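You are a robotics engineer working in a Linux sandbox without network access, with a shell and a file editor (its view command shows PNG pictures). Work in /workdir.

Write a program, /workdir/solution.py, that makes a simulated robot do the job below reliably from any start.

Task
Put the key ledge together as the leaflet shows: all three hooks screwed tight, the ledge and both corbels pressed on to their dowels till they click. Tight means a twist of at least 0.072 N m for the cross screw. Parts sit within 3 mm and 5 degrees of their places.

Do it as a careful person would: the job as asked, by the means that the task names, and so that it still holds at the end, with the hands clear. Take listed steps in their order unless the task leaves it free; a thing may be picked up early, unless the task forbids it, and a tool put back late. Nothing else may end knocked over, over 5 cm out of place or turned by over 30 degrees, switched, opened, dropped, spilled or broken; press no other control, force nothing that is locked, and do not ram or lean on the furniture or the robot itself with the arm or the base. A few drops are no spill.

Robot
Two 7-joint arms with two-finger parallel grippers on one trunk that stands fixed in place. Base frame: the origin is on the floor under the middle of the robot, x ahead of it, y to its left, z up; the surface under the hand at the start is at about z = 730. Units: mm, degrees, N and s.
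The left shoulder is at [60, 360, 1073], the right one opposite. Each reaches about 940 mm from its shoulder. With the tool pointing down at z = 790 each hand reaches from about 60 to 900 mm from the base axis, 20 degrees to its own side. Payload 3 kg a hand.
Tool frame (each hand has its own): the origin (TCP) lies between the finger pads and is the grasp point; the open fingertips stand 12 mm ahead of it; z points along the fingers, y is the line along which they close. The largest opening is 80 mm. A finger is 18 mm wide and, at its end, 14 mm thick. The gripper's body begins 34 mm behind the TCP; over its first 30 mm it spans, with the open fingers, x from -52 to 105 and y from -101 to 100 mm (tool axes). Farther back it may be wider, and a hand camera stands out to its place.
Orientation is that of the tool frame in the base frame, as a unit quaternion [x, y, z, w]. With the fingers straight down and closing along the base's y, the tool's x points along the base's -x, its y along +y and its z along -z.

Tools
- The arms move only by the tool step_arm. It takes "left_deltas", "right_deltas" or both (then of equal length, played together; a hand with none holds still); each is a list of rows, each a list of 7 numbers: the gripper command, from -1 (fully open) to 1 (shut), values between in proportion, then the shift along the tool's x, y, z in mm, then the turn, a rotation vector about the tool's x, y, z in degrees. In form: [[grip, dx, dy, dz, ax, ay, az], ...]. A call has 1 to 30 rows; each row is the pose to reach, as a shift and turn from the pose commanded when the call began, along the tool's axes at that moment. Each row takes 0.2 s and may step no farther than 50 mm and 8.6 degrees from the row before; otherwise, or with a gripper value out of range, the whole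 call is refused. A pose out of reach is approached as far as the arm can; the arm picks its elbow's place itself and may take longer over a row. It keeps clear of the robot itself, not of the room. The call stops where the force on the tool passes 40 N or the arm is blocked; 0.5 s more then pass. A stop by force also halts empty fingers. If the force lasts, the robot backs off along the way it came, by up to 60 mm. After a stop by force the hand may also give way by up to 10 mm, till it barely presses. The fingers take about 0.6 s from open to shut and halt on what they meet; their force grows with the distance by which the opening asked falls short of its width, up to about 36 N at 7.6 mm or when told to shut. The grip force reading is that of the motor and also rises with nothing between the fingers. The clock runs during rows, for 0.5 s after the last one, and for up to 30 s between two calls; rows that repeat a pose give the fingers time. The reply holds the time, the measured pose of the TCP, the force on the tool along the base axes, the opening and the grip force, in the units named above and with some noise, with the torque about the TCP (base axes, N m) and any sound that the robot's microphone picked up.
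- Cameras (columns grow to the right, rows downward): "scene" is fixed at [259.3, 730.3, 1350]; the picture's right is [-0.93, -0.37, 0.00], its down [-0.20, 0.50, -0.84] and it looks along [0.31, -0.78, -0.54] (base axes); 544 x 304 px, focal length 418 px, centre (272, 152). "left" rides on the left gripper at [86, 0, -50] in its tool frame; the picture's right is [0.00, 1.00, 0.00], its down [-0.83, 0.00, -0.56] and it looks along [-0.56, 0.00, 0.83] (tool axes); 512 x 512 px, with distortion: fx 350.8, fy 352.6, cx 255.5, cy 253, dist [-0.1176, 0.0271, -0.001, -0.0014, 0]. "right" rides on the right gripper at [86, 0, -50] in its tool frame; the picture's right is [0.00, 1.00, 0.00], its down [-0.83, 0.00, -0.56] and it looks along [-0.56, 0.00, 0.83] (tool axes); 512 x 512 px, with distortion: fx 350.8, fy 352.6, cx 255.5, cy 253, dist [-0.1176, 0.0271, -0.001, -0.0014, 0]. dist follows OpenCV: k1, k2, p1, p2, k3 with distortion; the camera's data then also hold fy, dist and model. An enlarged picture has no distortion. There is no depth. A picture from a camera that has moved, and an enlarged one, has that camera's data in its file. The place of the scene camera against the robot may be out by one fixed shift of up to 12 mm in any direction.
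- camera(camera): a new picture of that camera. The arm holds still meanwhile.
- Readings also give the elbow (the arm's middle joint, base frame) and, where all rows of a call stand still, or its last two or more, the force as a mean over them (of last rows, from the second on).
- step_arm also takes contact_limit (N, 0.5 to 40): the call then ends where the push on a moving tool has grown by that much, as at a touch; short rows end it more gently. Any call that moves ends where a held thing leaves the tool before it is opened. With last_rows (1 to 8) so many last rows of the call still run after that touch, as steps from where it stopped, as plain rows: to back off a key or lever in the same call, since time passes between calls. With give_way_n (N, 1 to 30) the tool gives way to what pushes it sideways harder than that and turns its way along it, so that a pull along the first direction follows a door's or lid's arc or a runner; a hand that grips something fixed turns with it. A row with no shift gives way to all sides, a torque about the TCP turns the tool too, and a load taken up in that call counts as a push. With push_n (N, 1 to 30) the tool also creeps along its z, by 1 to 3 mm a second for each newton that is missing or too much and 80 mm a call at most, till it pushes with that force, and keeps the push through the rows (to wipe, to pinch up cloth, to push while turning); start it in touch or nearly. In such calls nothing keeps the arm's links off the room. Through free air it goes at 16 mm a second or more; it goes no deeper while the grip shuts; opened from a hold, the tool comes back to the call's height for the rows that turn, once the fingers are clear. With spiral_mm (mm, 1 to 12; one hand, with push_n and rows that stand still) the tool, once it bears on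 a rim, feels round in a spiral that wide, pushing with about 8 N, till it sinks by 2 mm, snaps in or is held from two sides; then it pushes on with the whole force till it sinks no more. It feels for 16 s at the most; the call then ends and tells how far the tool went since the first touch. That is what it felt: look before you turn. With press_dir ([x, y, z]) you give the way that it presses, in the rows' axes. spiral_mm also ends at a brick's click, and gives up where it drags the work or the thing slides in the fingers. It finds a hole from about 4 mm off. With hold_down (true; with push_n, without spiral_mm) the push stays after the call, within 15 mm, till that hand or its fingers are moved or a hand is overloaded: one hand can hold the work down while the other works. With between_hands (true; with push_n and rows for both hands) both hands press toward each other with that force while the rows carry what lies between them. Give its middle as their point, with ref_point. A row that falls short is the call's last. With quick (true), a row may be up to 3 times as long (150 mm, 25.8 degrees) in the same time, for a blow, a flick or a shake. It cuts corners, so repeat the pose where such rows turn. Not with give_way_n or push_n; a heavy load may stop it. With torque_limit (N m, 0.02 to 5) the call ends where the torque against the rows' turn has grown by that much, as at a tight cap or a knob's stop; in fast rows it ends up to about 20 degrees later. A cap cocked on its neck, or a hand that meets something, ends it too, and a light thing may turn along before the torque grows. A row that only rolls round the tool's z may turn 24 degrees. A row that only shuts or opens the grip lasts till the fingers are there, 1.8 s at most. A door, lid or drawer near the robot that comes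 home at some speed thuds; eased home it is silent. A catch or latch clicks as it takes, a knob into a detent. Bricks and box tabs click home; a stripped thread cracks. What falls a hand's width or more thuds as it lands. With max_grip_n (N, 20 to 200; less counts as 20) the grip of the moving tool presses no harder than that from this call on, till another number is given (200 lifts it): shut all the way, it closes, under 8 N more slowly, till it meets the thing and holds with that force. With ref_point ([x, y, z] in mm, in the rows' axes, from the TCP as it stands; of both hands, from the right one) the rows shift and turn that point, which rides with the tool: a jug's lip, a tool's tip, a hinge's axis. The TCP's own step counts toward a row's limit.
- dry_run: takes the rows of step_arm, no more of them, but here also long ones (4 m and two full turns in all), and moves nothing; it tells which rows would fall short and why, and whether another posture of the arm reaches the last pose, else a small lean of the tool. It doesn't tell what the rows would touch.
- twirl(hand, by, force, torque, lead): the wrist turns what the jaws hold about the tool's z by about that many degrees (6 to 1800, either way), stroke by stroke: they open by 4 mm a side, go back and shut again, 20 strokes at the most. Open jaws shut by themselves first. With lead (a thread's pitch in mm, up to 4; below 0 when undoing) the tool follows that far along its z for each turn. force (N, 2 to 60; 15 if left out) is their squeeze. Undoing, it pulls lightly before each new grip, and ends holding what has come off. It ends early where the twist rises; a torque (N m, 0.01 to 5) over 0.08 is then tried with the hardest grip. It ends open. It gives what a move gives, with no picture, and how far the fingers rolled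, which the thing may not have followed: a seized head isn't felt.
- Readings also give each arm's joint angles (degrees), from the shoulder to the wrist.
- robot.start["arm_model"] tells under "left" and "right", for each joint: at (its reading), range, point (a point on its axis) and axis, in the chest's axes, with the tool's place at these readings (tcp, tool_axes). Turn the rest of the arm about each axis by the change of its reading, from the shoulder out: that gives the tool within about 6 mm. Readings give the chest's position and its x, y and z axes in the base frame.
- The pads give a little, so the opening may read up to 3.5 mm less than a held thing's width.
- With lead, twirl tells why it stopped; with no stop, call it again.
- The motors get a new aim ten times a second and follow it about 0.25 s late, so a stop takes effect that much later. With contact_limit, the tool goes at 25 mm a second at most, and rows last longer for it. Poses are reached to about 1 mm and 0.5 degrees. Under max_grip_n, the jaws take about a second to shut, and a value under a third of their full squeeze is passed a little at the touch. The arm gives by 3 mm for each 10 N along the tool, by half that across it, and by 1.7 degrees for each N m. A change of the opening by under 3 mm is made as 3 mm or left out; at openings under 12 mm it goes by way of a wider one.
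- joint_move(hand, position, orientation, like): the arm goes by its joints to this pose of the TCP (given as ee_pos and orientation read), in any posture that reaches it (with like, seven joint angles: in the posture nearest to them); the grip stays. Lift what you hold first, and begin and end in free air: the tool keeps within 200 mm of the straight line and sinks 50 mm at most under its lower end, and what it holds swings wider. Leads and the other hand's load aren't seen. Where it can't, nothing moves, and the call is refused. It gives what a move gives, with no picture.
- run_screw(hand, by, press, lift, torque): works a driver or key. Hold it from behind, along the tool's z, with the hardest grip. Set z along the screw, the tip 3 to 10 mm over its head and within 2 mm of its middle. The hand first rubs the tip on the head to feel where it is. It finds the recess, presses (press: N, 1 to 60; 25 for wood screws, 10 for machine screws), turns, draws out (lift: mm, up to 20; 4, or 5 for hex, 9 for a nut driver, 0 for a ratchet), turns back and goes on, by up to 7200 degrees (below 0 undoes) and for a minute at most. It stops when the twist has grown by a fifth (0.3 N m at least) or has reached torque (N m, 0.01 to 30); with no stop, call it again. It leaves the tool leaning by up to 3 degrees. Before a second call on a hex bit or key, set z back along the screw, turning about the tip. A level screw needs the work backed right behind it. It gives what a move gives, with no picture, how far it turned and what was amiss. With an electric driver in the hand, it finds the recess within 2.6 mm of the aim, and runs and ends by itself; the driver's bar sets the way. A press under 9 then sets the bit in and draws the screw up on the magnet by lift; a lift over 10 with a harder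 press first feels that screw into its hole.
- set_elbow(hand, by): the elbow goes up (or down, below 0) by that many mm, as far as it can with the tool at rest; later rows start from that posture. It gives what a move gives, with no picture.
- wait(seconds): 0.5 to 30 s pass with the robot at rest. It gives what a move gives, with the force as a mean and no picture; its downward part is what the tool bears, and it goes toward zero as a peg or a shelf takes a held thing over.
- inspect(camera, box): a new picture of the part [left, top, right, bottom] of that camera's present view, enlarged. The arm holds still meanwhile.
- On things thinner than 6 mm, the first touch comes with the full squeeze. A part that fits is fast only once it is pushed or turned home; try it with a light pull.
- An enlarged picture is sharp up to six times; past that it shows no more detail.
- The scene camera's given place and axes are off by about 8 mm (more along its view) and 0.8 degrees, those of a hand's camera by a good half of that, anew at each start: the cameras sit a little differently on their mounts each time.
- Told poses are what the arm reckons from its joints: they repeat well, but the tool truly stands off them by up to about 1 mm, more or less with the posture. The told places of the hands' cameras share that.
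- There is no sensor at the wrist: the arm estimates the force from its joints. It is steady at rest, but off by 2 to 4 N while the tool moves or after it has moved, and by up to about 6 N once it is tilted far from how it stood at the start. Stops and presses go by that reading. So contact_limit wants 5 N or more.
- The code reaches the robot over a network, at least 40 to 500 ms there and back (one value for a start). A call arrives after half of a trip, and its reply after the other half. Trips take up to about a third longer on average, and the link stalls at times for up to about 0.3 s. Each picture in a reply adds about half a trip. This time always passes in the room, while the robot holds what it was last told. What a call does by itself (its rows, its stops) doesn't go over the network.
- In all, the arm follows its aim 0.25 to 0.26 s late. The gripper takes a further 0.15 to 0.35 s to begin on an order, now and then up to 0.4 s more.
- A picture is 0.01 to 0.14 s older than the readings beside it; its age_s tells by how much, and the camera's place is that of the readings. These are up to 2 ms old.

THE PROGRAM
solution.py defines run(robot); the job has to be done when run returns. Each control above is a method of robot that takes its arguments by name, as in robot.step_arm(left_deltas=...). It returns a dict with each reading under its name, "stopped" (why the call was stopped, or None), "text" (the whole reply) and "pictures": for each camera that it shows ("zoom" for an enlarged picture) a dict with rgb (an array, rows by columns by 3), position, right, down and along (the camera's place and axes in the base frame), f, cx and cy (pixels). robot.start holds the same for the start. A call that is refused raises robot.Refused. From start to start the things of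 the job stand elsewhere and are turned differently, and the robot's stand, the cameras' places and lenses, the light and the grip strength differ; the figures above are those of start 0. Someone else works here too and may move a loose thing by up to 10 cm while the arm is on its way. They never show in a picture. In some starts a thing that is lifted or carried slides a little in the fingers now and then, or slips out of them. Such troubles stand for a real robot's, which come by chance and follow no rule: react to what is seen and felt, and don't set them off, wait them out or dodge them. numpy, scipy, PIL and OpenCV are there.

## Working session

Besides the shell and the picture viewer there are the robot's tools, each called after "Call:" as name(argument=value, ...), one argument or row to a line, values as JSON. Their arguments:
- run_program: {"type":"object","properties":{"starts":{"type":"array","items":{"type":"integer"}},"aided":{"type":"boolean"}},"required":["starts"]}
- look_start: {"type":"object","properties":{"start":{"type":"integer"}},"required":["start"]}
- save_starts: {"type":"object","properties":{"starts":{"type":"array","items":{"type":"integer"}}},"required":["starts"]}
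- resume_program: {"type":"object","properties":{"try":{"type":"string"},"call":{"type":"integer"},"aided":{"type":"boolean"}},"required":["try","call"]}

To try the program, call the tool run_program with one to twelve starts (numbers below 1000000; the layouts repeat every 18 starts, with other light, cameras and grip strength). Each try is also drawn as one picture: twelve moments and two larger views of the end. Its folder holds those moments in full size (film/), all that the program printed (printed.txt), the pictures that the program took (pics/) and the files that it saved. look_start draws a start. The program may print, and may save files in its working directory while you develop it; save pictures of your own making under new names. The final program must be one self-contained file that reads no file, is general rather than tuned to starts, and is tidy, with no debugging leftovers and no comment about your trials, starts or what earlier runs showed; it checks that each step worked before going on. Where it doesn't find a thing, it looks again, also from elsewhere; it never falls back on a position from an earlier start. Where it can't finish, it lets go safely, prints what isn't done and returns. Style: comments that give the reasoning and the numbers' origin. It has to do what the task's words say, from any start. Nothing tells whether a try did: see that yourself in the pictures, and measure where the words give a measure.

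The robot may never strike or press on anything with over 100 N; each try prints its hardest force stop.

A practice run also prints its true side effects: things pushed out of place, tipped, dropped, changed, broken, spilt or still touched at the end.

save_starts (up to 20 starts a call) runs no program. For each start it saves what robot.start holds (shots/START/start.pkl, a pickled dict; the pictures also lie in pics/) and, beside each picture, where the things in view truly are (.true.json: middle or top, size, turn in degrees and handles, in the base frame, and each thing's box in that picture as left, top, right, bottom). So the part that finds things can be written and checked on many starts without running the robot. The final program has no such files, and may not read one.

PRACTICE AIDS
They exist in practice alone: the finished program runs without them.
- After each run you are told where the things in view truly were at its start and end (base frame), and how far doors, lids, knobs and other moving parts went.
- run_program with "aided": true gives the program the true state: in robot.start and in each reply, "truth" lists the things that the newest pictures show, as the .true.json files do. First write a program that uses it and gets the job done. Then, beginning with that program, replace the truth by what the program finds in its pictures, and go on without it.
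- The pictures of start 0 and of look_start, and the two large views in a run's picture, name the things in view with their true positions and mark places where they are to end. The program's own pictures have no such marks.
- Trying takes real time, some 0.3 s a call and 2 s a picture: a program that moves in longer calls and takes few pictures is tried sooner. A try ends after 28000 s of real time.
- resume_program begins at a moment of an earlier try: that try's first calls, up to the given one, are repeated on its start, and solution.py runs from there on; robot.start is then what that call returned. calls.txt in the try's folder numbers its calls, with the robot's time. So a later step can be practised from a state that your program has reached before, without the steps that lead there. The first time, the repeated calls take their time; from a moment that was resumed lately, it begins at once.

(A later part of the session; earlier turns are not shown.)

```bash
cd /workdir; cat src/c_view.py src/d_hand.py src/e_bench.py
```

```text
# ------------------------------------------------------------------- pictures

EDGE_FLOOR = 2.5  # tone levels per pixel; grain and soft shadows stay below it


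class View:
    """A hand camera's picture, with the pose of the tool that carried it."""

    def __init__(self, picture, tool, mount, gap):
        self.rgb = np.ascontiguousarray(picture['rgb'])
        self.tool, self.mount, self.gap = tool, mount, gap
        self.focal = np.array([picture['f'], picture.get('fy', picture['f'])], float)
        self.centre = np.array([picture['cx'], picture['cy']], float)
        self.dist = np.array(picture.get('dist', np.zeros(5)), float)
        self.size = np.array(self.rgb.shape[1::-1])
        # On a root scale an edge in the shade counts nearly as much as a lit one.
        self.tones = cv2.GaussianBlur(16 * np.sqrt(self.rgb.astype(np.float32) + 4), (0, 0), 0.7)

    @property
    def pose(self):
        return self.tool @ self.mount

    @property
    def eye(self):
        return self.pose[:3, 3]

    @property
    def fingers(self):
        return fingers_at(self.tool, self.gap)

    def pixels(self, local):
        """Pixels of points given in the camera's frame."""
        x, y = (local[..., k] / np.maximum(local[..., 2], 1.0) for k in (0, 1))
        k1, k2, p1, p2, k3 = self.dist
        r2 = np.minimum(x * x + y * y, 2.0)
        radial = 1 + r2 * (k1 + r2 * (k2 + r2 * k3))
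        bent = np.stack([x * radial + 2 * p1 * x * y + p2 * (r2 + 2 * x * x),
                         y * radial + p1 * (r2 + 2 * y * y) + 2 * p2 * x * y], axis=-1)
        return bent * self.focal + self.centre

    def project(self, points):
        return self.pixels(apply(inv(self.pose), points))

    def on_level(self, pixels, z):
        """The points at height z that these pixels show."""
        K = np.array([[self.focal[0], 0, self.centre[0]], [0, self.focal[1], self.centre[1]], [0, 0, 1]])
        flat = cv2.undistortPoints(np.array(pixels, float).reshape(-1, 1, 2), K, self.dist)[:, 0]
        rays = np.c_[flat, np.ones(len(flat))] @ self.pose[:3, :3].T
        return self.eye + rays * ((z - self.eye[2]) / np.minimum(rays[:, 2], -1e-3))[:, None]

    def scale(self, point):
        """Pixels per mm at a point."""
        return self.focal[0] / max(apply(inv(self.pose), point)[2], 20.0)

    def inside(self, pixels, margin=2):
        return np.all((pixels >= margin) & (pixels <= self.size - 1 - margin), axis=-1)

    @staticmethod
    def sample(image, pixels):
        pixels = pixels.astype(np.float32)
        return cv2.remap(image, pixels[..., 0], pixels[..., 1], cv2.INTER_LINEAR,
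                         borderMode=cv2.BORDER_REPLICATE)

    def visible(self, shape, pose, others=(), camera=None):
        """The shape's lines (in its own frame) that this picture should show."""
        camera = self.pose if camera is None else camera
        eye = camera[:3, 3]
        points, tangents = shape.lines(apply(inv(pose), eye))
        keep = self.inside(self.pixels(apply(inv(camera) @ pose, points)), 4)
        points, tangents = points[keep], tangents[keep]
        for other, place in others:
            if len(points):
                keep = ~other.hides(apply(inv(place), eye), apply(inv(place) @ pose, points))
                points, tangents = points[keep], tangents[keep]
        return points, tangents

    def edges(self, at, run, reach):
        """For lines through the pixels at, along run: the offset to the best edge within
        reach (pixels) across each, the direction across, and that edge's strength."""
        across = run[:, ::-1] * (1, -1)
        steps = np.arange(-np.ceil(reach) - 2, np.ceil(reach) + 3)
        probe = at[:, None] + steps[:, None] * across[:, None]
        tones = sum(self.sample(self.tones, probe + k * run[:, None]) for k in (-1.5, 0, 1.5)) / 3
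        rise = np.linalg.norm(tones[:, 2:] - tones[:, :-2], axis=2) / 2
        peak = (rise[:, 1:-1] >= rise[:, :-2]) & (rise[:, 1:-1] >= rise[:, 2:])
        near = np.exp(-0.5 * (steps[2:-2] / (0.6 * reach)) ** 2)
        worth = peak * near * rise[:, 1:-1] / (rise[:, 1:-1] + 8)
        i, k = np.arange(len(at)), worth.argmax(axis=1)
        a, b, c = rise[i, k], rise[i, k + 1], rise[i, k + 2]
        offset = steps[k + 2] + np.clip(0.5 * (a - c) / np.minimum(a - 2 * b + c, -1e-6), -0.5, 0.5)
        return offset, across, b * (worth[i, k] > 0)


def fit(sights, slack, reaches):
    """Finds the parameters x that lay models' lines on the edges in pictures.

    Each sight is (view, shape, place, others): place(x) gives the poses of the
    shape and of the camera, others are solids that may hide it. slack is how far
    from zero each parameter may be expected; reaches are the search widths in mm,
    wide to narrow. Gives x and, per sight, the lines that found an edge and all lines."""
    x, stiff = np.zeros(len(slack)), 1 / np.asarray(slack, float) ** 2
    for reach_mm in reaches:
        H, g, tally = np.diag(stiff), -stiff * x, np.zeros((len(sights), 2))
        for n, (view, shape, place, others) in enumerate(sights):
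            pose, camera = place(x)
            points, tangents = view.visible(shape, pose, others, camera)
            if len(points) < 4:
                continue
            seen = inv(camera) @ pose
            local = apply(seen, points)
            scale = view.focal[0] / max(np.median(local[:, 2]), 20.0)
            reach = max(reach_mm * scale, 1.8)
            at = view.pixels(local)
            run = unit(view.pixels(apply(seen, points + 0.2 * tangents)) - at)
            miss, across, strength = view.edges(at, run, reach)
            J = np.zeros((len(at), len(x)))
            for k, step in enumerate(0.01 * np.eye(len(x))):
                pose_k, camera_k = place(x + step)
                moved = view.pixels(apply(inv(camera_k) @ pose_k, points)) - at
                J[:, k] = np.sum(moved * across, axis=1) / 0.01
            sure = np.clip((strength - 0.6 * EDGE_FLOOR) / (2 * EDGE_FLOOR), 0, 1)
            # Neighbouring points err alike, hence no less than 1.5 pixels each.
            weight = sure / (1 + (miss / (0.4 * reach)) ** 2) / max(1.5, 0.3 * reach) ** 2
            H += J.T @ (J * weight[:, None])
            g += J.T @ (miss * weight)
            tally[n] = np.sum((strength > EDGE_FLOOR) & (np.abs(miss) < max(1.0, 0.4 * scale))), len(at)
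        x = x + np.linalg.solve(H, g)
    return x, tally


Fit = namedtuple('Fit', 'pose share length')


def refine(views, shape, pose, slack, reaches, others=(), about=None):
    """The shape's pose fitted to the views, the share of its lines that found an edge, and their length.

    slack (mm and degrees) is along and about the axes of the frame about;
    by default those are the base axes through the shape's middle."""
    if about is None:
        about = frame(apply(pose, shape.middle))
    rest = inv(about) @ pose
    sights = [(view, shape, lambda x, camera=view.pose: (about @ nudge(x) @ rest, camera),
               view.fingers + list(others)) for view in views]
    x, tally = fit(sights, slack, reaches)
    found, lines = tally.sum(axis=0)
    return Fit(about @ nudge(x) @ rest, found / max(lines, 12), lines * shape.spacing)


# ---------------------------------------------------------------------- hands

DOWN = np.diag([-1.0, 1, -1])  # fingers straight down, closing along the base's y
ROW_MM, ROW_DEGREES, CALL_ROWS = 45, 8, 30
ARM_LENGTH = 719                    # shoulder to wrist, from the arm's model
ROLL_MIDDLE, ROLL_RANGE = -45, 164  # of the last joint, from the arm's model


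class Trouble(Exception):
    """A step didn't go as planned."""


def upright(yaw, lean=0):
    """The tool pointing down, turned about the vertical; a lean above 0 swings its camera up."""
    return rot(Z, yaw) @ rot(Y, lean) @ DOWN


def lean_of(tools):
    return np.degrees(np.arccos(np.clip(-tools[..., 2, 2], -1, 1)))


def attitude(R):
    """A tool orientation as a swing (rotation vector) away from straight down, after a yaw."""
    swing = unit(np.cross(-Z, R[:3, 2])) * angle(-Z, R[:3, 2])
    return swing, heading(-nudge(np.r_[0, 0, 0, -swing])[:3, :3] @ R[:3, 0])


def told_camera(picture):
    axes = np.array([picture['right'], picture['down'], picture['along']], float).T
    return frame(picture['position'], Rotation.from_matrix(axes).as_matrix())


class Hand:
    """One arm with its gripper and camera."""

    def __init__(self, robot, name, readings):
        self.robot, self.name, self.readings = robot, name, readings
        self.side = 1 if name == 'left' else -1
        model = robot.start['arm_model'][name]
        self.shoulder = np.add(robot.start['chest position'], model['point'][0])
        self.aim = self.pose  # the pose last commanded
        self.grip = -1.0
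        self.load, self.hold, self.leg = None, None, None  # the part held, its pose in the tool frame, its plan
        self.told_mount = inv(self.pose) @ told_camera(robot.start['pictures'][name])
        self.mount = self.told_mount.copy()
        self.lens = self.view_of(robot.start['pictures'][name])

    def read(self, what):
        return np.array(self.readings[f'{self.name}_{what}'], float)

    @property
    def pose(self):
        return frame(self.read('ee_pos'), Rotation.from_quat(self.read('orientation')).as_matrix())

    @property
    def gap(self):
        return float(self.read('finger_gap'))

    @property
    def holding(self):
        """The pads give, so the opening may read up to 3.5 mm less than the pinch's width."""
        return self.load is not None and self.grip > 0 and -4.5 < self.gap - self.leg.width < 3.5

    @property
    def body(self):
        return fingers_at(self.pose, self.gap) + [(PALM, self.pose)]

    def call(self, control, **arguments):
        reply = getattr(self.robot, control)(**arguments)
        self.readings.update(reply)
        return reply

    # ---- planning

    def wrist(self, tools):
        """For tool poses: the wrist's middle, its distance from the shoulder, and about what the
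        last joint reads. The wrist is 207 mm behind the TCP and 88 mm beside the tool's axis, on
        the side of the elbow, which the arm keeps some 290 mm above the line to the shoulder."""
        axes = tools[..., :3, :3]
        back = tools[..., :3, 3] - 207 * axes[..., 2]
        direct = np.einsum('...ij,...i->...j', axes, self.shoulder - back)
        elbow = 0.65 * direct + 290 * axes[..., 2, :]
        middle = back + 88 * np.einsum('...ij,...j->...i', axes, unit(elbow * (1, 1, 0)))
        stretch = np.hypot(np.hypot(direct[..., 0], direct[..., 1]) - 88, direct[..., 2])
        bend = np.degrees(np.arccos(-unit(elbow)[..., 2]))
        return middle, stretch, wrap(self.side * heading(elbow) - ROLL_MIDDLE), bend

    def strain(self, tools):
        """How awkward tool poses are for the arm; infinite where it can't take them."""
        _, stretch, roll, bend = self.wrist(tools)
        lean = lean_of(tools)
        over = lambda value, easy, most: np.where(value > most, np.inf, np.maximum(value - easy, 0) / (most - easy))
        return ((lean / 30) ** 2 + over(lean, 60, 75) + over(stretch, 685, ARM_LENGTH - 6)
                + 2 * over(np.abs(roll), 115, ROLL_RANGE - 14) + 2 * over(bend, 85, 110) + over(-bend, -25, -10))

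    def path(self, start, goal, step_mm=ROW_MM, step_degrees=ROW_DEGREES):
        """Poses on a straight line to goal; the yaw goes the way round that the last joint can."""
        (swing0, yaw0), (swing1, yaw1) = attitude(start), attitude(goal)
        shift, tilt, turn = goal[:3, 3] - start[:3, 3], swing1 - swing0, wrap(yaw1 - yaw0)

        def poses(turn):
            n = np.ceil(max(np.linalg.norm(shift) / step_mm, (np.linalg.norm(tilt) + abs(turn)) / step_degrees, 1))
            return [nudge(np.r_[start[:3, 3] + t * shift, swing0 + t * tilt]) @ frame(R=upright(yaw0 + t * turn))
                    for t in np.arange(1, n + 1) / n]

        rolls = self.wrist(np.array([start] + poses(turn)))[2]
        if np.abs(np.diff(rolls)).max() > 180 and abs(turn) > 25:
            turn -= 360 * np.sign(turn)
        return poses(turn)

    def rows(self, poses):
        steps = [inv(self.aim) @ pose for pose in poses]
        return [[self.grip] + step[:3, 3].tolist() + turn_vector(step).tolist() for step in steps]

    def can_reach(self, *goals):
        """Whether the arm can go from where it is through these poses."""
        poses = [self.aim]
        for goal in goals:
            poses += self.path(poses[-1], goal, 400, 45)
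        try:
            text = self.robot.dry_run(**{self.name + '_deltas': self.rows(poses[1:])})['text']
        except self.robot.Refused:
            return False
        return 'fall short' not in text

    # ---- moving

    def play(self, poses, **options):
        """Plays the poses as rows; ends at the first call that stops or falls short."""
        for i in range(0, len(poses), CALL_ROWS):
            batch = poses[i:i + CALL_ROWS]
            reply = self.call('step_arm', **{self.name + '_deltas': self.rows(batch)}, **options)
            reply['short'] = 'out of reach' in reply['text']
            if 'left the tool' in (reply['stopped'] or ''):
                self.aim = self.pose
                raise Trouble(f'the {self.name} hand has lost its load')
            if reply['stopped'] or reply['short'] or 'push_n' in options or 'give_way_n' in options:
                self.aim = self.pose
                break
            self.aim = batch[-1]
        return reply

    def rebase(self):
        """In free air the arm stands within 1 mm and 0.5 degrees of its aim; if it
        doesn't, the aim was changed by a stop or a push and is taken from the readings."""
        if (np.linalg.norm(self.aim[:3, 3] - self.pose[:3, 3]) > 1.0
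                or turn_between(self.aim, self.pose) > 0.5):
            self.aim = self.pose

    def move(self, *goals, step=ROW_MM, turn=ROW_DEGREES, settle=2):
        """Goes through the goals in free air. Repeated last rows let the arm come to rest."""
        poses = [self.aim]
        for goal in goals:
            poses += self.path(poses[-1], goal, step, turn) + [goal]
        reply = self.play(poses[1:] + poses[-1:] * (settle - 1))
        if reply['stopped'] or reply['short']:
            raise Trouble(f"the {self.name} arm didn't get there ({reply['stopped'] or 'out of reach'})")
        self.rebase()

    def trim(self, goal, within=0.35, tries=6):
        """The joints stick and then jump by up to a millimetre; small corrections
        are repeated till the hand happens to stand over its goal."""
        for _ in range(tries):
            miss = (goal[:3, 3] - self.pose[:3, 3]) * (1, 1, 0)
            if np.linalg.norm(miss) < within:
                break
            self.play([shifted(self.aim, 0.7 * miss)] * 3)

    def touch(self, way, limit, step=2):
        """Goes along a vector (base frame) till it meets something; tells whether it did."""
        n = int(np.ceil(np.linalg.norm(way) / step))
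        poses = [shifted(self.aim, way * k / n) for k in range(1, n + 1)]
        return bool(self.play(poses, contact_limit=limit)['stopped'])

    def open(self, gap=80):
        grip = float(np.clip(1 - gap / 40, -1, 1))
        if grip != self.grip:
            self.grip = grip
            self.play([self.aim] * 2)

    def shut(self):
        self.grip = 1.0
        self.play([self.aim] * 5)
        return self.gap

    # ---- looking

    def view_of(self, picture):
        # The camera's axes are told to four places and the tool's to three.
        R = told_camera(picture)[:3, :3] @ self.told_mount[:3, :3].T
        return View(picture, frame(self.read('ee_pos'), R), self.mount, self.gap)

    def picture(self):
        return self.view_of(self.call('camera', camera=self.name)['pictures'][self.name])

    def zoom(self, points, margin=8):
        """An enlarged picture of the points (base frame), with a margin in mm."""
        local = apply(inv(self.pose @ self.mount), points)
        pixels = self.lens.pixels(local)
        low, high = pixels.min(axis=0), pixels.max(axis=0)
        half = (high - low).max() / 2 + margin * self.lens.focal[0] / max(local[:, 2].mean(), 20)
        half = np.clip(half, self.lens.size.min() / 12, self.lens.size.min() / 2)  # sharp up to six times
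        middle = np.clip((low + high) / 2, half, self.lens.size - half)
        box = [int(round(v)) for v in np.r_[middle - half, middle + half]]
        return self.view_of(self.call('inspect', camera=self.name, box=box)['pictures']['zoom'])

    def viewpoints(self, target, distance, yaw, lean):
        """Tool poses that have the camera look at target from that distance, the best first.
        The yaw wished for counts from the way that the arm points, positive to its inner side."""
        ahead = heading(target - self.shoulder)
        offers = []
        for turn, tip in product(range(-90, 91, 15), (-15, 0, 15, 30)):
            R = upright(ahead + self.side * (turn - yaw), lean + tip)
            camera = frame(R=R) @ self.mount
            tool = frame(target - distance * camera[:3, 2] - camera[:3, 3], R)
            offers.append((self.strain(tool) + (turn / 25) ** 2 + (tip / 15) ** 2, tool))
        return [tool for cost, tool in sorted(offers, key=lambda offer: offer[0]) if cost < np.inf]


# ---------------------------------------------------------------------- bench

class Relief:
    """The height of the highest solid over each square millimetre of the table."""

    CORNER, SIZE = np.array([200, -750]), np.array([1000, 1500])

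    def __init__(self, table, solids, holes=()):
        heights = np.full(self.SIZE, table, np.float32)
        for shape, pose in solids:
            for corners, planes in zip(shape.pieces, shape.planes):
                cells = self.cells(apply(pose, corners))
                (i0, j0), (i1, j1) = cells.min(axis=0), cells.max(axis=0) + 1
                x, y = np.mgrid[i0:i1, j0:j1] + self.CORNER[:, None, None]
                top, bottom = np.full(x.shape, np.inf), np.full(x.shape, -np.inf)
                for normal, offset in zip(planes[:, :3] @ pose[:3, :3].T, planes[:, 3]):
                    level = ((normal @ pose[:3, 3] - offset - x * normal[0] - y * normal[1])
                             / np.copysign(max(abs(normal[2]), 1e-6), normal[2]))
                    top, bottom = ((top, np.maximum(bottom, level)) if np.signbit(normal[2])
                                   else (np.minimum(top, level), bottom))
                heights[i0:i1, j0:j1] = np.maximum(heights[i0:i1, j0:j1], np.where(top >= bottom, top, table))
        for floor in holes:
            cv2.circle(heights, self.cells(floor)[::-1].tolist(), 5, float(floor[2]), -1)
        self.grown = {0: heights}

    def cells(self, points):
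        return np.clip(np.rint(points[..., :2] - self.CORNER), 0, self.SIZE - 1).astype(int)

    def height(self, points, beside=0):
        """Of the highest solid within that many mm beside each point."""
        if beside not in self.grown:
            self.grown[beside] = cv2.dilate(self.grown[0], disc(beside))
        cells = self.cells(points)
        return self.grown[beside][cells[..., 0], cells[..., 1]]

    def room(self, points, beside=0):
        """How far a set of points could sink."""
        return (points[..., 2] - self.height(points, beside)).min(axis=-1)

    def settle(self, shape, pose):
        return shifted(pose, -Z * self.room(apply(pose, shape.skin)))


class Part:
    """A thing that the robot can move. It lies at a pose, rides in a hand or sits on the back board."""

    def __init__(self, kind, pose=None):
        self.kind, self.shape = kind, kind.shape
        self.pose = pose    # where it was last seen
        self.lost = pose is None
        self.seat = None    # its pose on the back board


class Bench:
    """What is known of the things on the table."""

    def __init__(self, mat, board):
        self.mat, self.board = mat, board
        self.leaflet = None
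        self.parts = []
        self.reliefs = {}

    def place_of(self, part):
        return part.pose if part.seat is None else self.board @ part.seat

    def flat(self):
        return [(MAT, self.mat), (BOARD, self.board)]

    def tall(self, *without):
        return [(part.shape, self.place_of(part)) for part in self.parts if not part.lost and part not in without]

    def solids(self, *without):
        return self.flat() + self.tall(*without) + [(LEAFLET, self.leaflet)]

    def relief_of(self, solids):
        key = np.round([pose for _, pose in solids], 3).tobytes()
        if key not in self.reliefs:
            self.reliefs = {key: Relief(self.mat[2, 3] - MAT_HEIGHT, solids, apply(self.mat, STRIP_HOLES))}
        return self.reliefs[key]

    def ground(self):
        return self.relief_of(self.flat())

    def relief(self, *without):
        return self.relief_of(self.solids(*without) + [(WALLS, self.mat)])

    def free_spots(self, part):
        """Up to three level places in front of the back board with room for the part and the fingers."""
        relief = self.relief(part)
        radius = part.shape.size / 2 + 4
        around = grid(radius + 40, 4)
        distance = np.linalg.norm(around, axis=1)
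        spots = apply(self.mat, [(x, y, 0) for x in (-105, -120, -215, -290) for y in range(-225, 226, 15)])
        heights = relief.height(spots[:, None] + around, 1) - relief.height(spots)[:, None]
        level = np.abs(heights[:, distance < (radius if part.kind is not SCREWS else 6)]).max(axis=1) < 1
        level &= relief.height(spots) < self.mat[2, 3] + 10
        room = np.where(heights > 1, distance, radius + 40).min(axis=1) + 2 * (relief.height(spots) - self.mat[2, 3])
        chosen = []
        for n in np.argsort(0.1 * np.abs(spots[:, 1]) - room):
            if level[n] and len(chosen) < 3 and all(np.linalg.norm(spots[n] - other) > 70 for other in chosen):
                chosen.append(spots[n])
        return chosen
```

```bash
cd /workdir; cat src/f_find.py src/g_plan.py
```

```text
# -------------------------------------------------------------------- finding

class EdgeMap:
    """For eight directions, how surely such an edge lies within slack (mm, near a point) of
    each pixel of a view. The lines of known solids are left out."""

    def __init__(self, view, point, slack, known=()):
        self.view = view
        self.shrink = min(1.0, 3 / (slack * view.scale(point)))
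        tones = cv2.resize(view.tones, None, fx=self.shrink, fy=self.shrink, interpolation=cv2.INTER_AREA)
        self.size = np.array(tones.shape[1::-1])
        gx, gy = cv2.Sobel(tones, -1, 1, 0) / 8, cv2.Sobel(tones, -1, 0, 1) / 8
        xx, xy, yy = (gx * gx).sum(axis=2), (gx * gy).sum(axis=2), (gy * gy).sum(axis=2)
        sure = np.clip((np.sqrt(xx + yy) - EDGE_FLOOR) / (1.5 * EDGE_FLOOR), 0, 1)
        twice = np.arctan2(2 * xy, xx - yy)
        for shape, pose in known:
            points, tangents = view.visible(shape, pose)
            ends = np.stack([apply(pose, points + k * shape.spacing * tangents) for k in (-0.5, 0.5)], axis=1)
            cv2.polylines(sure, list(np.rint(view.project(ends) * self.shrink).astype(np.int32)), False, 0, 4)
        reach = disc(max(1, round(0.6 * slack * view.scale(point) * self.shrink)))
        self.layers = np.array([cv2.GaussianBlur(cv2.dilate(
            sure * np.maximum(np.cos(twice - k * np.pi / 4), 0), reach), (0, 0), 1) for k in range(8)])
        self.layers[:, [0, -1]] = self.layers[:, :, [0, -1]] = 0.5  # what lies outside tells nothing

    def rate(self, shape, pose, shifts, others=()):
        """For the shape at pose plus each shift: mm of its lines that meet an edge, less those that don't."""
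        middle = shifts[len(shifts) // 2]
        pose, shifts = shifted(pose, middle), shifts - middle
        points, tangents = self.view.visible(shape, pose, others)
        stride = 1 + len(points) // 80
        points, tangents = apply(pose, points[::stride]), tangents[::stride] @ pose[:3, :3].T
        at = self.view.project(points)
        layer = np.rint(heading(self.view.project(points + tangents) - at) / 22.5 + 4).astype(int) % 8
        if np.abs(shifts).max() > 30:
            at = self.view.project(points + shifts[:, None])
        else:  # a short shift moves all of the shape alike in the picture
            centre = apply(pose, shape.middle)
            at = at + (self.view.project(centre + shifts) - self.view.project(centre))[:, None]
        return (2 * self.look_up(self.layers, at, layer) - 1).sum(axis=1) * stride * shape.spacing

    def look_up(self, layers, pixels, layer):
        cells = ((pixels + 0.5) * self.shrink).astype(int)
        return layers[layer, np.clip(cells[..., 1], 0, self.size[1] - 1), np.clip(cells[..., 0], 0, self.size[0] - 1)]


def grid(reach, step, axes=(X, Y)):
    steps = np.arange(-(reach // step), reach // step + 1) * step
    return np.array(list(product(steps, repeat=len(axes)))) @ np.array(axes)


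def search(views, shape, poses, shifts, slack, others=()):
    """Of the poses, each with all shifts, the one whose lines lie best on the views' edges."""
    maps = [EdgeMap(view, poses[0][:3, 3], slack) for view in views]
    rates = np.array([sum(m.rate(shape, pose, shifts, m.view.fingers + list(others)) for m in maps) for pose in poses])
    i, j = np.unravel_index(rates.argmax(), rates.shape)
    return shifted(poses[i], shifts[j])


def find_board(views, table):
    """The back board, which lies about the middle of the blue mat; None if it isn't seen."""
    ground = np.stack(np.broadcast_arrays(*np.mgrid[300:1150:4, -750:750:4], table + MAT_HEIGHT), axis=-1)
    blueness = np.zeros(ground.shape[:2])
    for view in views:
        pixels = view.project(ground)
        red, _, blue = view.sample(cv2.blur(view.rgb, (3, 3)), pixels).astype(float).transpose(2, 0, 1)
        blueness = np.maximum(blueness, view.inside(pixels) * blue / (red + 3))
    # How blue the mat looks depends on the light: take the limit that gives it its true size.
    boxes = []
    for limit in (1.0, 1.1, 1.25, 1.5):
        mask = cv2.morphologyEx((blueness > limit).astype(np.uint8), cv2.MORPH_OPEN, disc(2))
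        count, labels, stats, _ = cv2.connectedComponentsWithStats(cv2.morphologyEx(mask, cv2.MORPH_CLOSE, disc(4)))
        if count > 1:
            cells = ground[labels == 1 + stats[1:, cv2.CC_STAT_AREA].argmax()]
            middle, size, yaw = cv2.minAreaRect(cells[:, :2].astype(np.float32))
            boxes.append((np.abs(np.sort(size) - MAT_SIZE).sum(), middle, yaw + 90 * (size[0] > size[1])))
    if not boxes or min(boxes)[0] > 150:
        return None
    _, middle, yaw = min(boxes)
    poses = [frame([*middle, table + MAT_HEIGHT], rot(Z, yaw + flip + turn))
             for flip in (0, 180) for turn in range(-6, 7, 2)]
    board = search(views, BOARD, poses, grid(60, 5), 7)
    shares = [refine([view], BOARD, board, [6, 6, 1, 0.5, 0.5, 1], [10, 8, 6, 4, 3, 2, 1.5])[1] for view in views]
    return board if max(shares) > 0.6 else None


def covered(view, solids):
    """The pixels that show these solids or lie just beside them."""
    mask = np.zeros(view.rgb.shape[:2], np.uint8)
    for shape, pose in solids:
        outlines = [shape.skin] if len(shape.pieces) == 1 else shape.pieces
        for local in (apply(inv(view.pose) @ pose, outline) for outline in outlines):
            local = local[local[:, 2] > 0.7 * np.hypot(local[:, 0], local[:, 1])]
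            if len(local) > 2:
                cv2.fillConvexPoly(mask, cv2.convexHull(view.pixels(local).astype(np.int32)), 1)
    return cv2.dilate(mask, disc(6))


def guesses(kind, rests, spot, ground):
    """Ways in which a part may rest with its middle over a spot: flat, or tipped down a step in the ground."""
    around = grid(30, 3)
    heights = ground.height(spot + around)
    slope = np.linalg.lstsq(around[:, :2], heights - heights.mean(), rcond=None)[0]
    tips = [np.eye(3)]
    if np.linalg.norm(slope) > 0.05:
        tips.append(rot(np.cross(Z, np.r_[-slope, 0]), 16))
    for rest in rests:
        standing = kind.turned and abs(rest[2]) == 1
        yaws = np.arange(0, 360, min(20, 750 / kind.shape.size))
        for yaw, tip in [(0, tips[0])] if standing else product(yaws, tips):
            R = tip @ resting(rest, yaw)
            yield frame(spot - R @ kind.shape.middle, R)


def identify(maps, kind, rests, spot, ground, others):
    """The best fit of a kind of part somewhere about a spot."""
    shape, views = kind.shape, [m.view for m in maps]
    reach = min(0.5 * shape.size, 12 + 0.3 * shape.size)
    shifts, rated = grid(reach, max(2, reach / 8)), []
    for pose in guesses(kind, rests, spot, ground):
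        feet = apply(pose, np.vstack([shape.corners[::1 + len(shape.corners) // 80], shape.skin[::11]]))
        feet = feet[np.argsort(feet[:, 2])[:60]]
        settled = shifts - np.outer(ground.room(feet + shifts[:, None]), Z)
        rates = sum(m.rate(shape, pose, settled) for m in maps)
        rated.append((rates.max(), shifted(pose, settled[rates.argmax()])))
    rated.sort(key=lambda pair: -pair[0])
    sharp = max(0.5, 1.6 / max(view.scale(spot) for view in views))
    return max((refine(views, shape, pose, [3, 3, 1.5, 4, 4, 4], np.geomspace(min(4, reach / 4), sharp, 6), others)
                for _, pose in rated[:6 if kind.turned else 3]), key=worth)


def worth(match):
    """Of fits that match equally well, the one that explains more is the better."""
    return (match.share - 0.45) * match.length


def convincing(kind, match):
    return match.share > 0.62 and worth(match) > (25 if kind is SCREWS else 150)


def classify(maps, kinds, spot, ground, solids):
    """The kind of part that best explains the edges about a spot, and its fit."""
    probes = spot + grid(20, 10) - 8 * Z
    others = [(shape, pose) for shape, pose in solids
              if any(shape.hides(apply(inv(pose), m.view.eye), apply(inv(pose), probes)).any() for m in maps)]
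    offers = []
    for rests in (slice(1), slice(1, None)):  # most parts stand upright
        for kind in kinds:
            chosen = kind.rests[rests] if kind is not SCREWS else kind.rests * (not rests.start)
            if chosen:
                offers.append((kind, identify(maps, kind, chosen, spot, ground, others)))
        kind, match = max(offers, key=lambda offer: worth(offer[1]))
        if convincing(kind, match) and match.share > 0.7:
            break
    DEBUG('classify', spot, [f'{k.name} {f.share:.2f} {worth(f):.0f}' for k, f in offers])
    return kind, match


def find_parts(views, wanted, area, ground, flat, tall, closer):
    """Looks for the wanted kinds of part (a list) on the area (points); yields (kind, pose) pairs.

    A loose part shows as a spot where edges of several directions meet in all views, and which
    none of the known solids explains. Things may lie on the flat ones; the tall ones hide them.
    closer(spot) gives enlarged views of a spot that these don't show well enough."""
    wanted, tall = list(wanted), list(tall)
    area = area * (1, 1, 0) + np.outer(ground.height(area) + 12, Z)
    maps = [EdgeMap(view, view.on_level(view.centre, area[0, 2])[0], 3.5, flat) for view in views]
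    crossings = [np.minimum(m.layers[:4], m.layers[4:]).max(axis=0) for m in maps]
    pixels = [view.project(area) for view in views]
    untried, changed = np.ones(len(area), bool), True
    for _ in range(2 * len(wanted) + 5):
        if changed:
            busy, seen = np.zeros((2, len(maps), len(area)), np.float32)
            for k, (m, crossing, at) in enumerate(zip(maps, crossings, pixels)):
                free = 1 - cv2.resize(covered(m.view, m.view.fingers + tall), m.size.tolist())
                seen[k] = m.view.inside(at, 6) * m.look_up(free[None], at, 0)
                busy[k] = m.look_up(cv2.GaussianBlur(crossing * free, (0, 0), 2)[None], at, 0)
            activity, changed = (busy * seen).sum(axis=0) / (seen.sum(axis=0) + 0.7), False
        n = (activity * untried).argmax()
        if not wanted or activity[n] * untried[n] < 0.15:
            return
        spot, distance = area[n], np.linalg.norm((area - area[n])[:, :2], axis=1)
        untried &= distance > 12
        # The big parts keep the ring round their busiest spot busy as well; a screw doesn't.
        ring = activity[(distance > 14) & (distance < 35)]
        kinds = [kind for kind in dict.fromkeys(wanted) if kind is SCREWS or ring.max() > 0.15]
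        if not kinds:
            continue
        best = sorted((m for m, shows in zip(maps, seen) if shows[n]), key=lambda m: -m.view.scale(spot))[:4]
        kind, match = classify(best, kinds, spot, ground, flat + tall)
        if kind is SCREWS or not convincing(kind, match):
            if match.share < 0.42:
                continue
            spot = apply(match.pose, kind.shape.middle)
            close = [EdgeMap(view, spot, 1.5 if kind is SCREWS else 3) for view in closer(spot, kind)]
            kind, match = classify(close or best, [kind], spot, ground, flat + tall)
        skin = apply(match.pose, kind.shape.skin)
        if convincing(kind, match) and all(shape.distance(apply(inv(pose), skin)).min() > -3 for shape, pose in tall):
            yield kind, match.pose
            wanted.remove(kind)
            tall.append((kind.shape, match.pose))
            untried &= kind.shape.distance(apply(inv(match.pose), area)) > 6
            changed = True


# ------------------------------------------------------------------- planning

SPARE = 6       # mm between each open finger and the part
RELAY_COST = 5  # of setting a part down and taking it anew, in the units of Hand.strain
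# Where on the pad (tool x and z) a pinch may lie, and how much less that is liked than its middle.
PAD_SPOTS = ((0, 2, 0), (0, 5, 0.3), (0, 8, 0.8), (-6, 9, 2.5), (6, 9, 2.5))
PALM_POINTS = PALM.skin[(PALM.skin[:, 2] > -110) | (np.arange(len(PALM.skin)) % 4 == 0)]
WRIST_BALL = 62 * unit([p for p in product((-1, 0, 1), repeat=3) if any(p)])

Grasps = namedtuple('Grasps', 'tools widths costs')
Leg = namedtuple('Leg', 'hand grasp width source target last')


@cache
def grasps_of(kind):
    """The tool poses (in the part's frame) from which the hand can pinch a kind of part."""
    skin = kind.shape.skin[::1 + len(kind.shape.skin) // 500]
    found = []
    for pinch, flip, turn, (aside, depth, cost) in product(
            kind.pinches, (0,) if kind.turned else (0, 180), range(0, 360, 5 if kind.turned else 10), PAD_SPOTS):
        R = swing(Y, np.array(pinch.axis, float)) @ rot(Y, turn) @ rot(Z, flip)
        tool = frame(pinch.point - R @ (aside, 0, depth), R)
        local = apply(inv(tool), skin)
        if (all(shape.distance(local - pose[:3, 3]).min() > 0 for shape, pose in fingers_at(frame(), pinch.width + 2))
                and PALM.distance(local).min() > 3):
            found.append((tool, pinch.width, pinch.cost + cost))
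    return Grasps(*map(np.array, zip(*found)))


def finger_points(*gaps):
    return np.vstack([apply(pose, shape.skin) for gap in gaps for shape, pose in fingers_at(frame(), gap)])


def crowding(tools, width, relief):
    """How near to other things the hand comes at these poses; infinite where it would touch them."""
    fingers = apply_each(tools, finger_points(width, width + 2 * SPARE))
    cost = np.where(relief.room(fingers, 1) > 0.5, 0.0, np.inf)
    free = cost == 0
    fingers, palm = fingers[free], apply_each(tools[free], PALM_POINTS)
    cost[free] = (np.where(relief.room(palm, 4) > 2, 0, np.inf) + np.clip(2 - relief.room(palm, 9) / 6, 0, 2)
                  + 2 * (relief.room(fingers, 4) < 0.5) + np.clip(1 - relief.room(fingers, 1) / 2.5, 0, 1))
    return cost


def twins(kind, pose):
    """The poses in which a part is the same to the hand as in this one."""
    if not kind.turned:
        return [pose]
    standing = abs(pose[2, 2]) > 0.8
    level = spun(pose, Y if standing else np.cross(pose[:3, 2], Z))
    return [level @ frame(R=rot(Z, turn)) for turn in range(0, 360, 15 if standing else 180)]


class Station:
    """A place of a part, with what each grasp costs each hand there and the best of its poses for that."""

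    def __init__(self, kind, poses, hands, relief, fuss=lambda tools: 0):
        grasps = grasps_of(kind)
        self.poses = np.array(poses)
        tools = self.poses[:, None] @ grasps.tools
        costs = np.full((len(hands),) + tools.shape[:2], np.inf)
        down = tools[..., 2, 2] < 0
        costs[:, down] = [hand.strain(tools[down]) + fuss(tools[down]) for hand in hands]
        for width in set(grasps.widths):
            chosen = (costs.min(axis=0) < np.inf) & (grasps.widths == width)
            costs[:, chosen] += crowding(tools[chosen], width, relief)
        for cost, hand in zip(costs, hands):
            wrists = hand.wrist(tools[cost < np.inf])[0]
            cost[cost < np.inf] += np.where(relief.room(wrists[:, None] + WRIST_BALL, 9) > 10, 0, np.inf)
        self.costs, self.choice = costs.min(axis=1), costs.argmin(axis=1)

    def pose(self, h, g):
        return self.poses[self.choice[h, g]]


def relays(kind, spots, hands, relief):
    """Stations at which a part can be set down to take it anew, in any of its steady rests."""
    for spot, rest in product(spots, kind.rests[:{HOOKS: 4, CORBELS: 4, SCREWS: 2}.get(kind, 1)]):
        for yaw in [0] if kind.turned and abs(rest[2]) == 1 else range(0, 360, 30):
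            R = resting(rest, yaw)
            pose = relief.settle(kind.shape, frame(spot - R @ kind.shape.middle, R))
            # Where the fingers meet the ground first, a broad part may drop the last 3 mm.
            yield Station(kind, twins(kind, pose if kind.turned else shifted(pose, 3 * Z)), hands, relief)


def legs(kind, start, goal, hands, stops):
    """First legs of the ways from start to goal, the best first. stops() gives the
    relays, which are worked out only if there is no easy direct way."""
    grasps = grasps_of(kind)
    stations, onward = [goal], goal.costs[None]
    if (start.costs + grasps.costs + goal.costs).min() > RELAY_COST + 3:
        stations += stops()
        costs = np.array([station.costs for station in stations])
        rest = np.r_[0, np.full(len(stations) - 1, np.inf)]  # of the way on from each station
        for _ in range(3):
            best = (costs + rest[:, None, None]).min(axis=0)
            rest[1:] = RELAY_COST + (costs[1:] + grasps.costs + best).min(axis=(1, 2))
        onward = costs + rest[:, None, None]
    totals = start.costs + grasps.costs + onward.min(axis=0)
    for h, g in zip(*np.unravel_index(np.argsort(totals, axis=None), totals.shape)):
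        if totals[h, g] == np.inf:
            return
        station = stations[onward[:, h, g].argmin()]
        DEBUG('leg', totals[h, g], start.costs[h, g], grasps.costs[g], station.costs[h, g])
        yield Leg(hands[h], grasps.tools[g], grasps.widths[g], start.pose(h, g), station.pose(h, g), station is goal)
```

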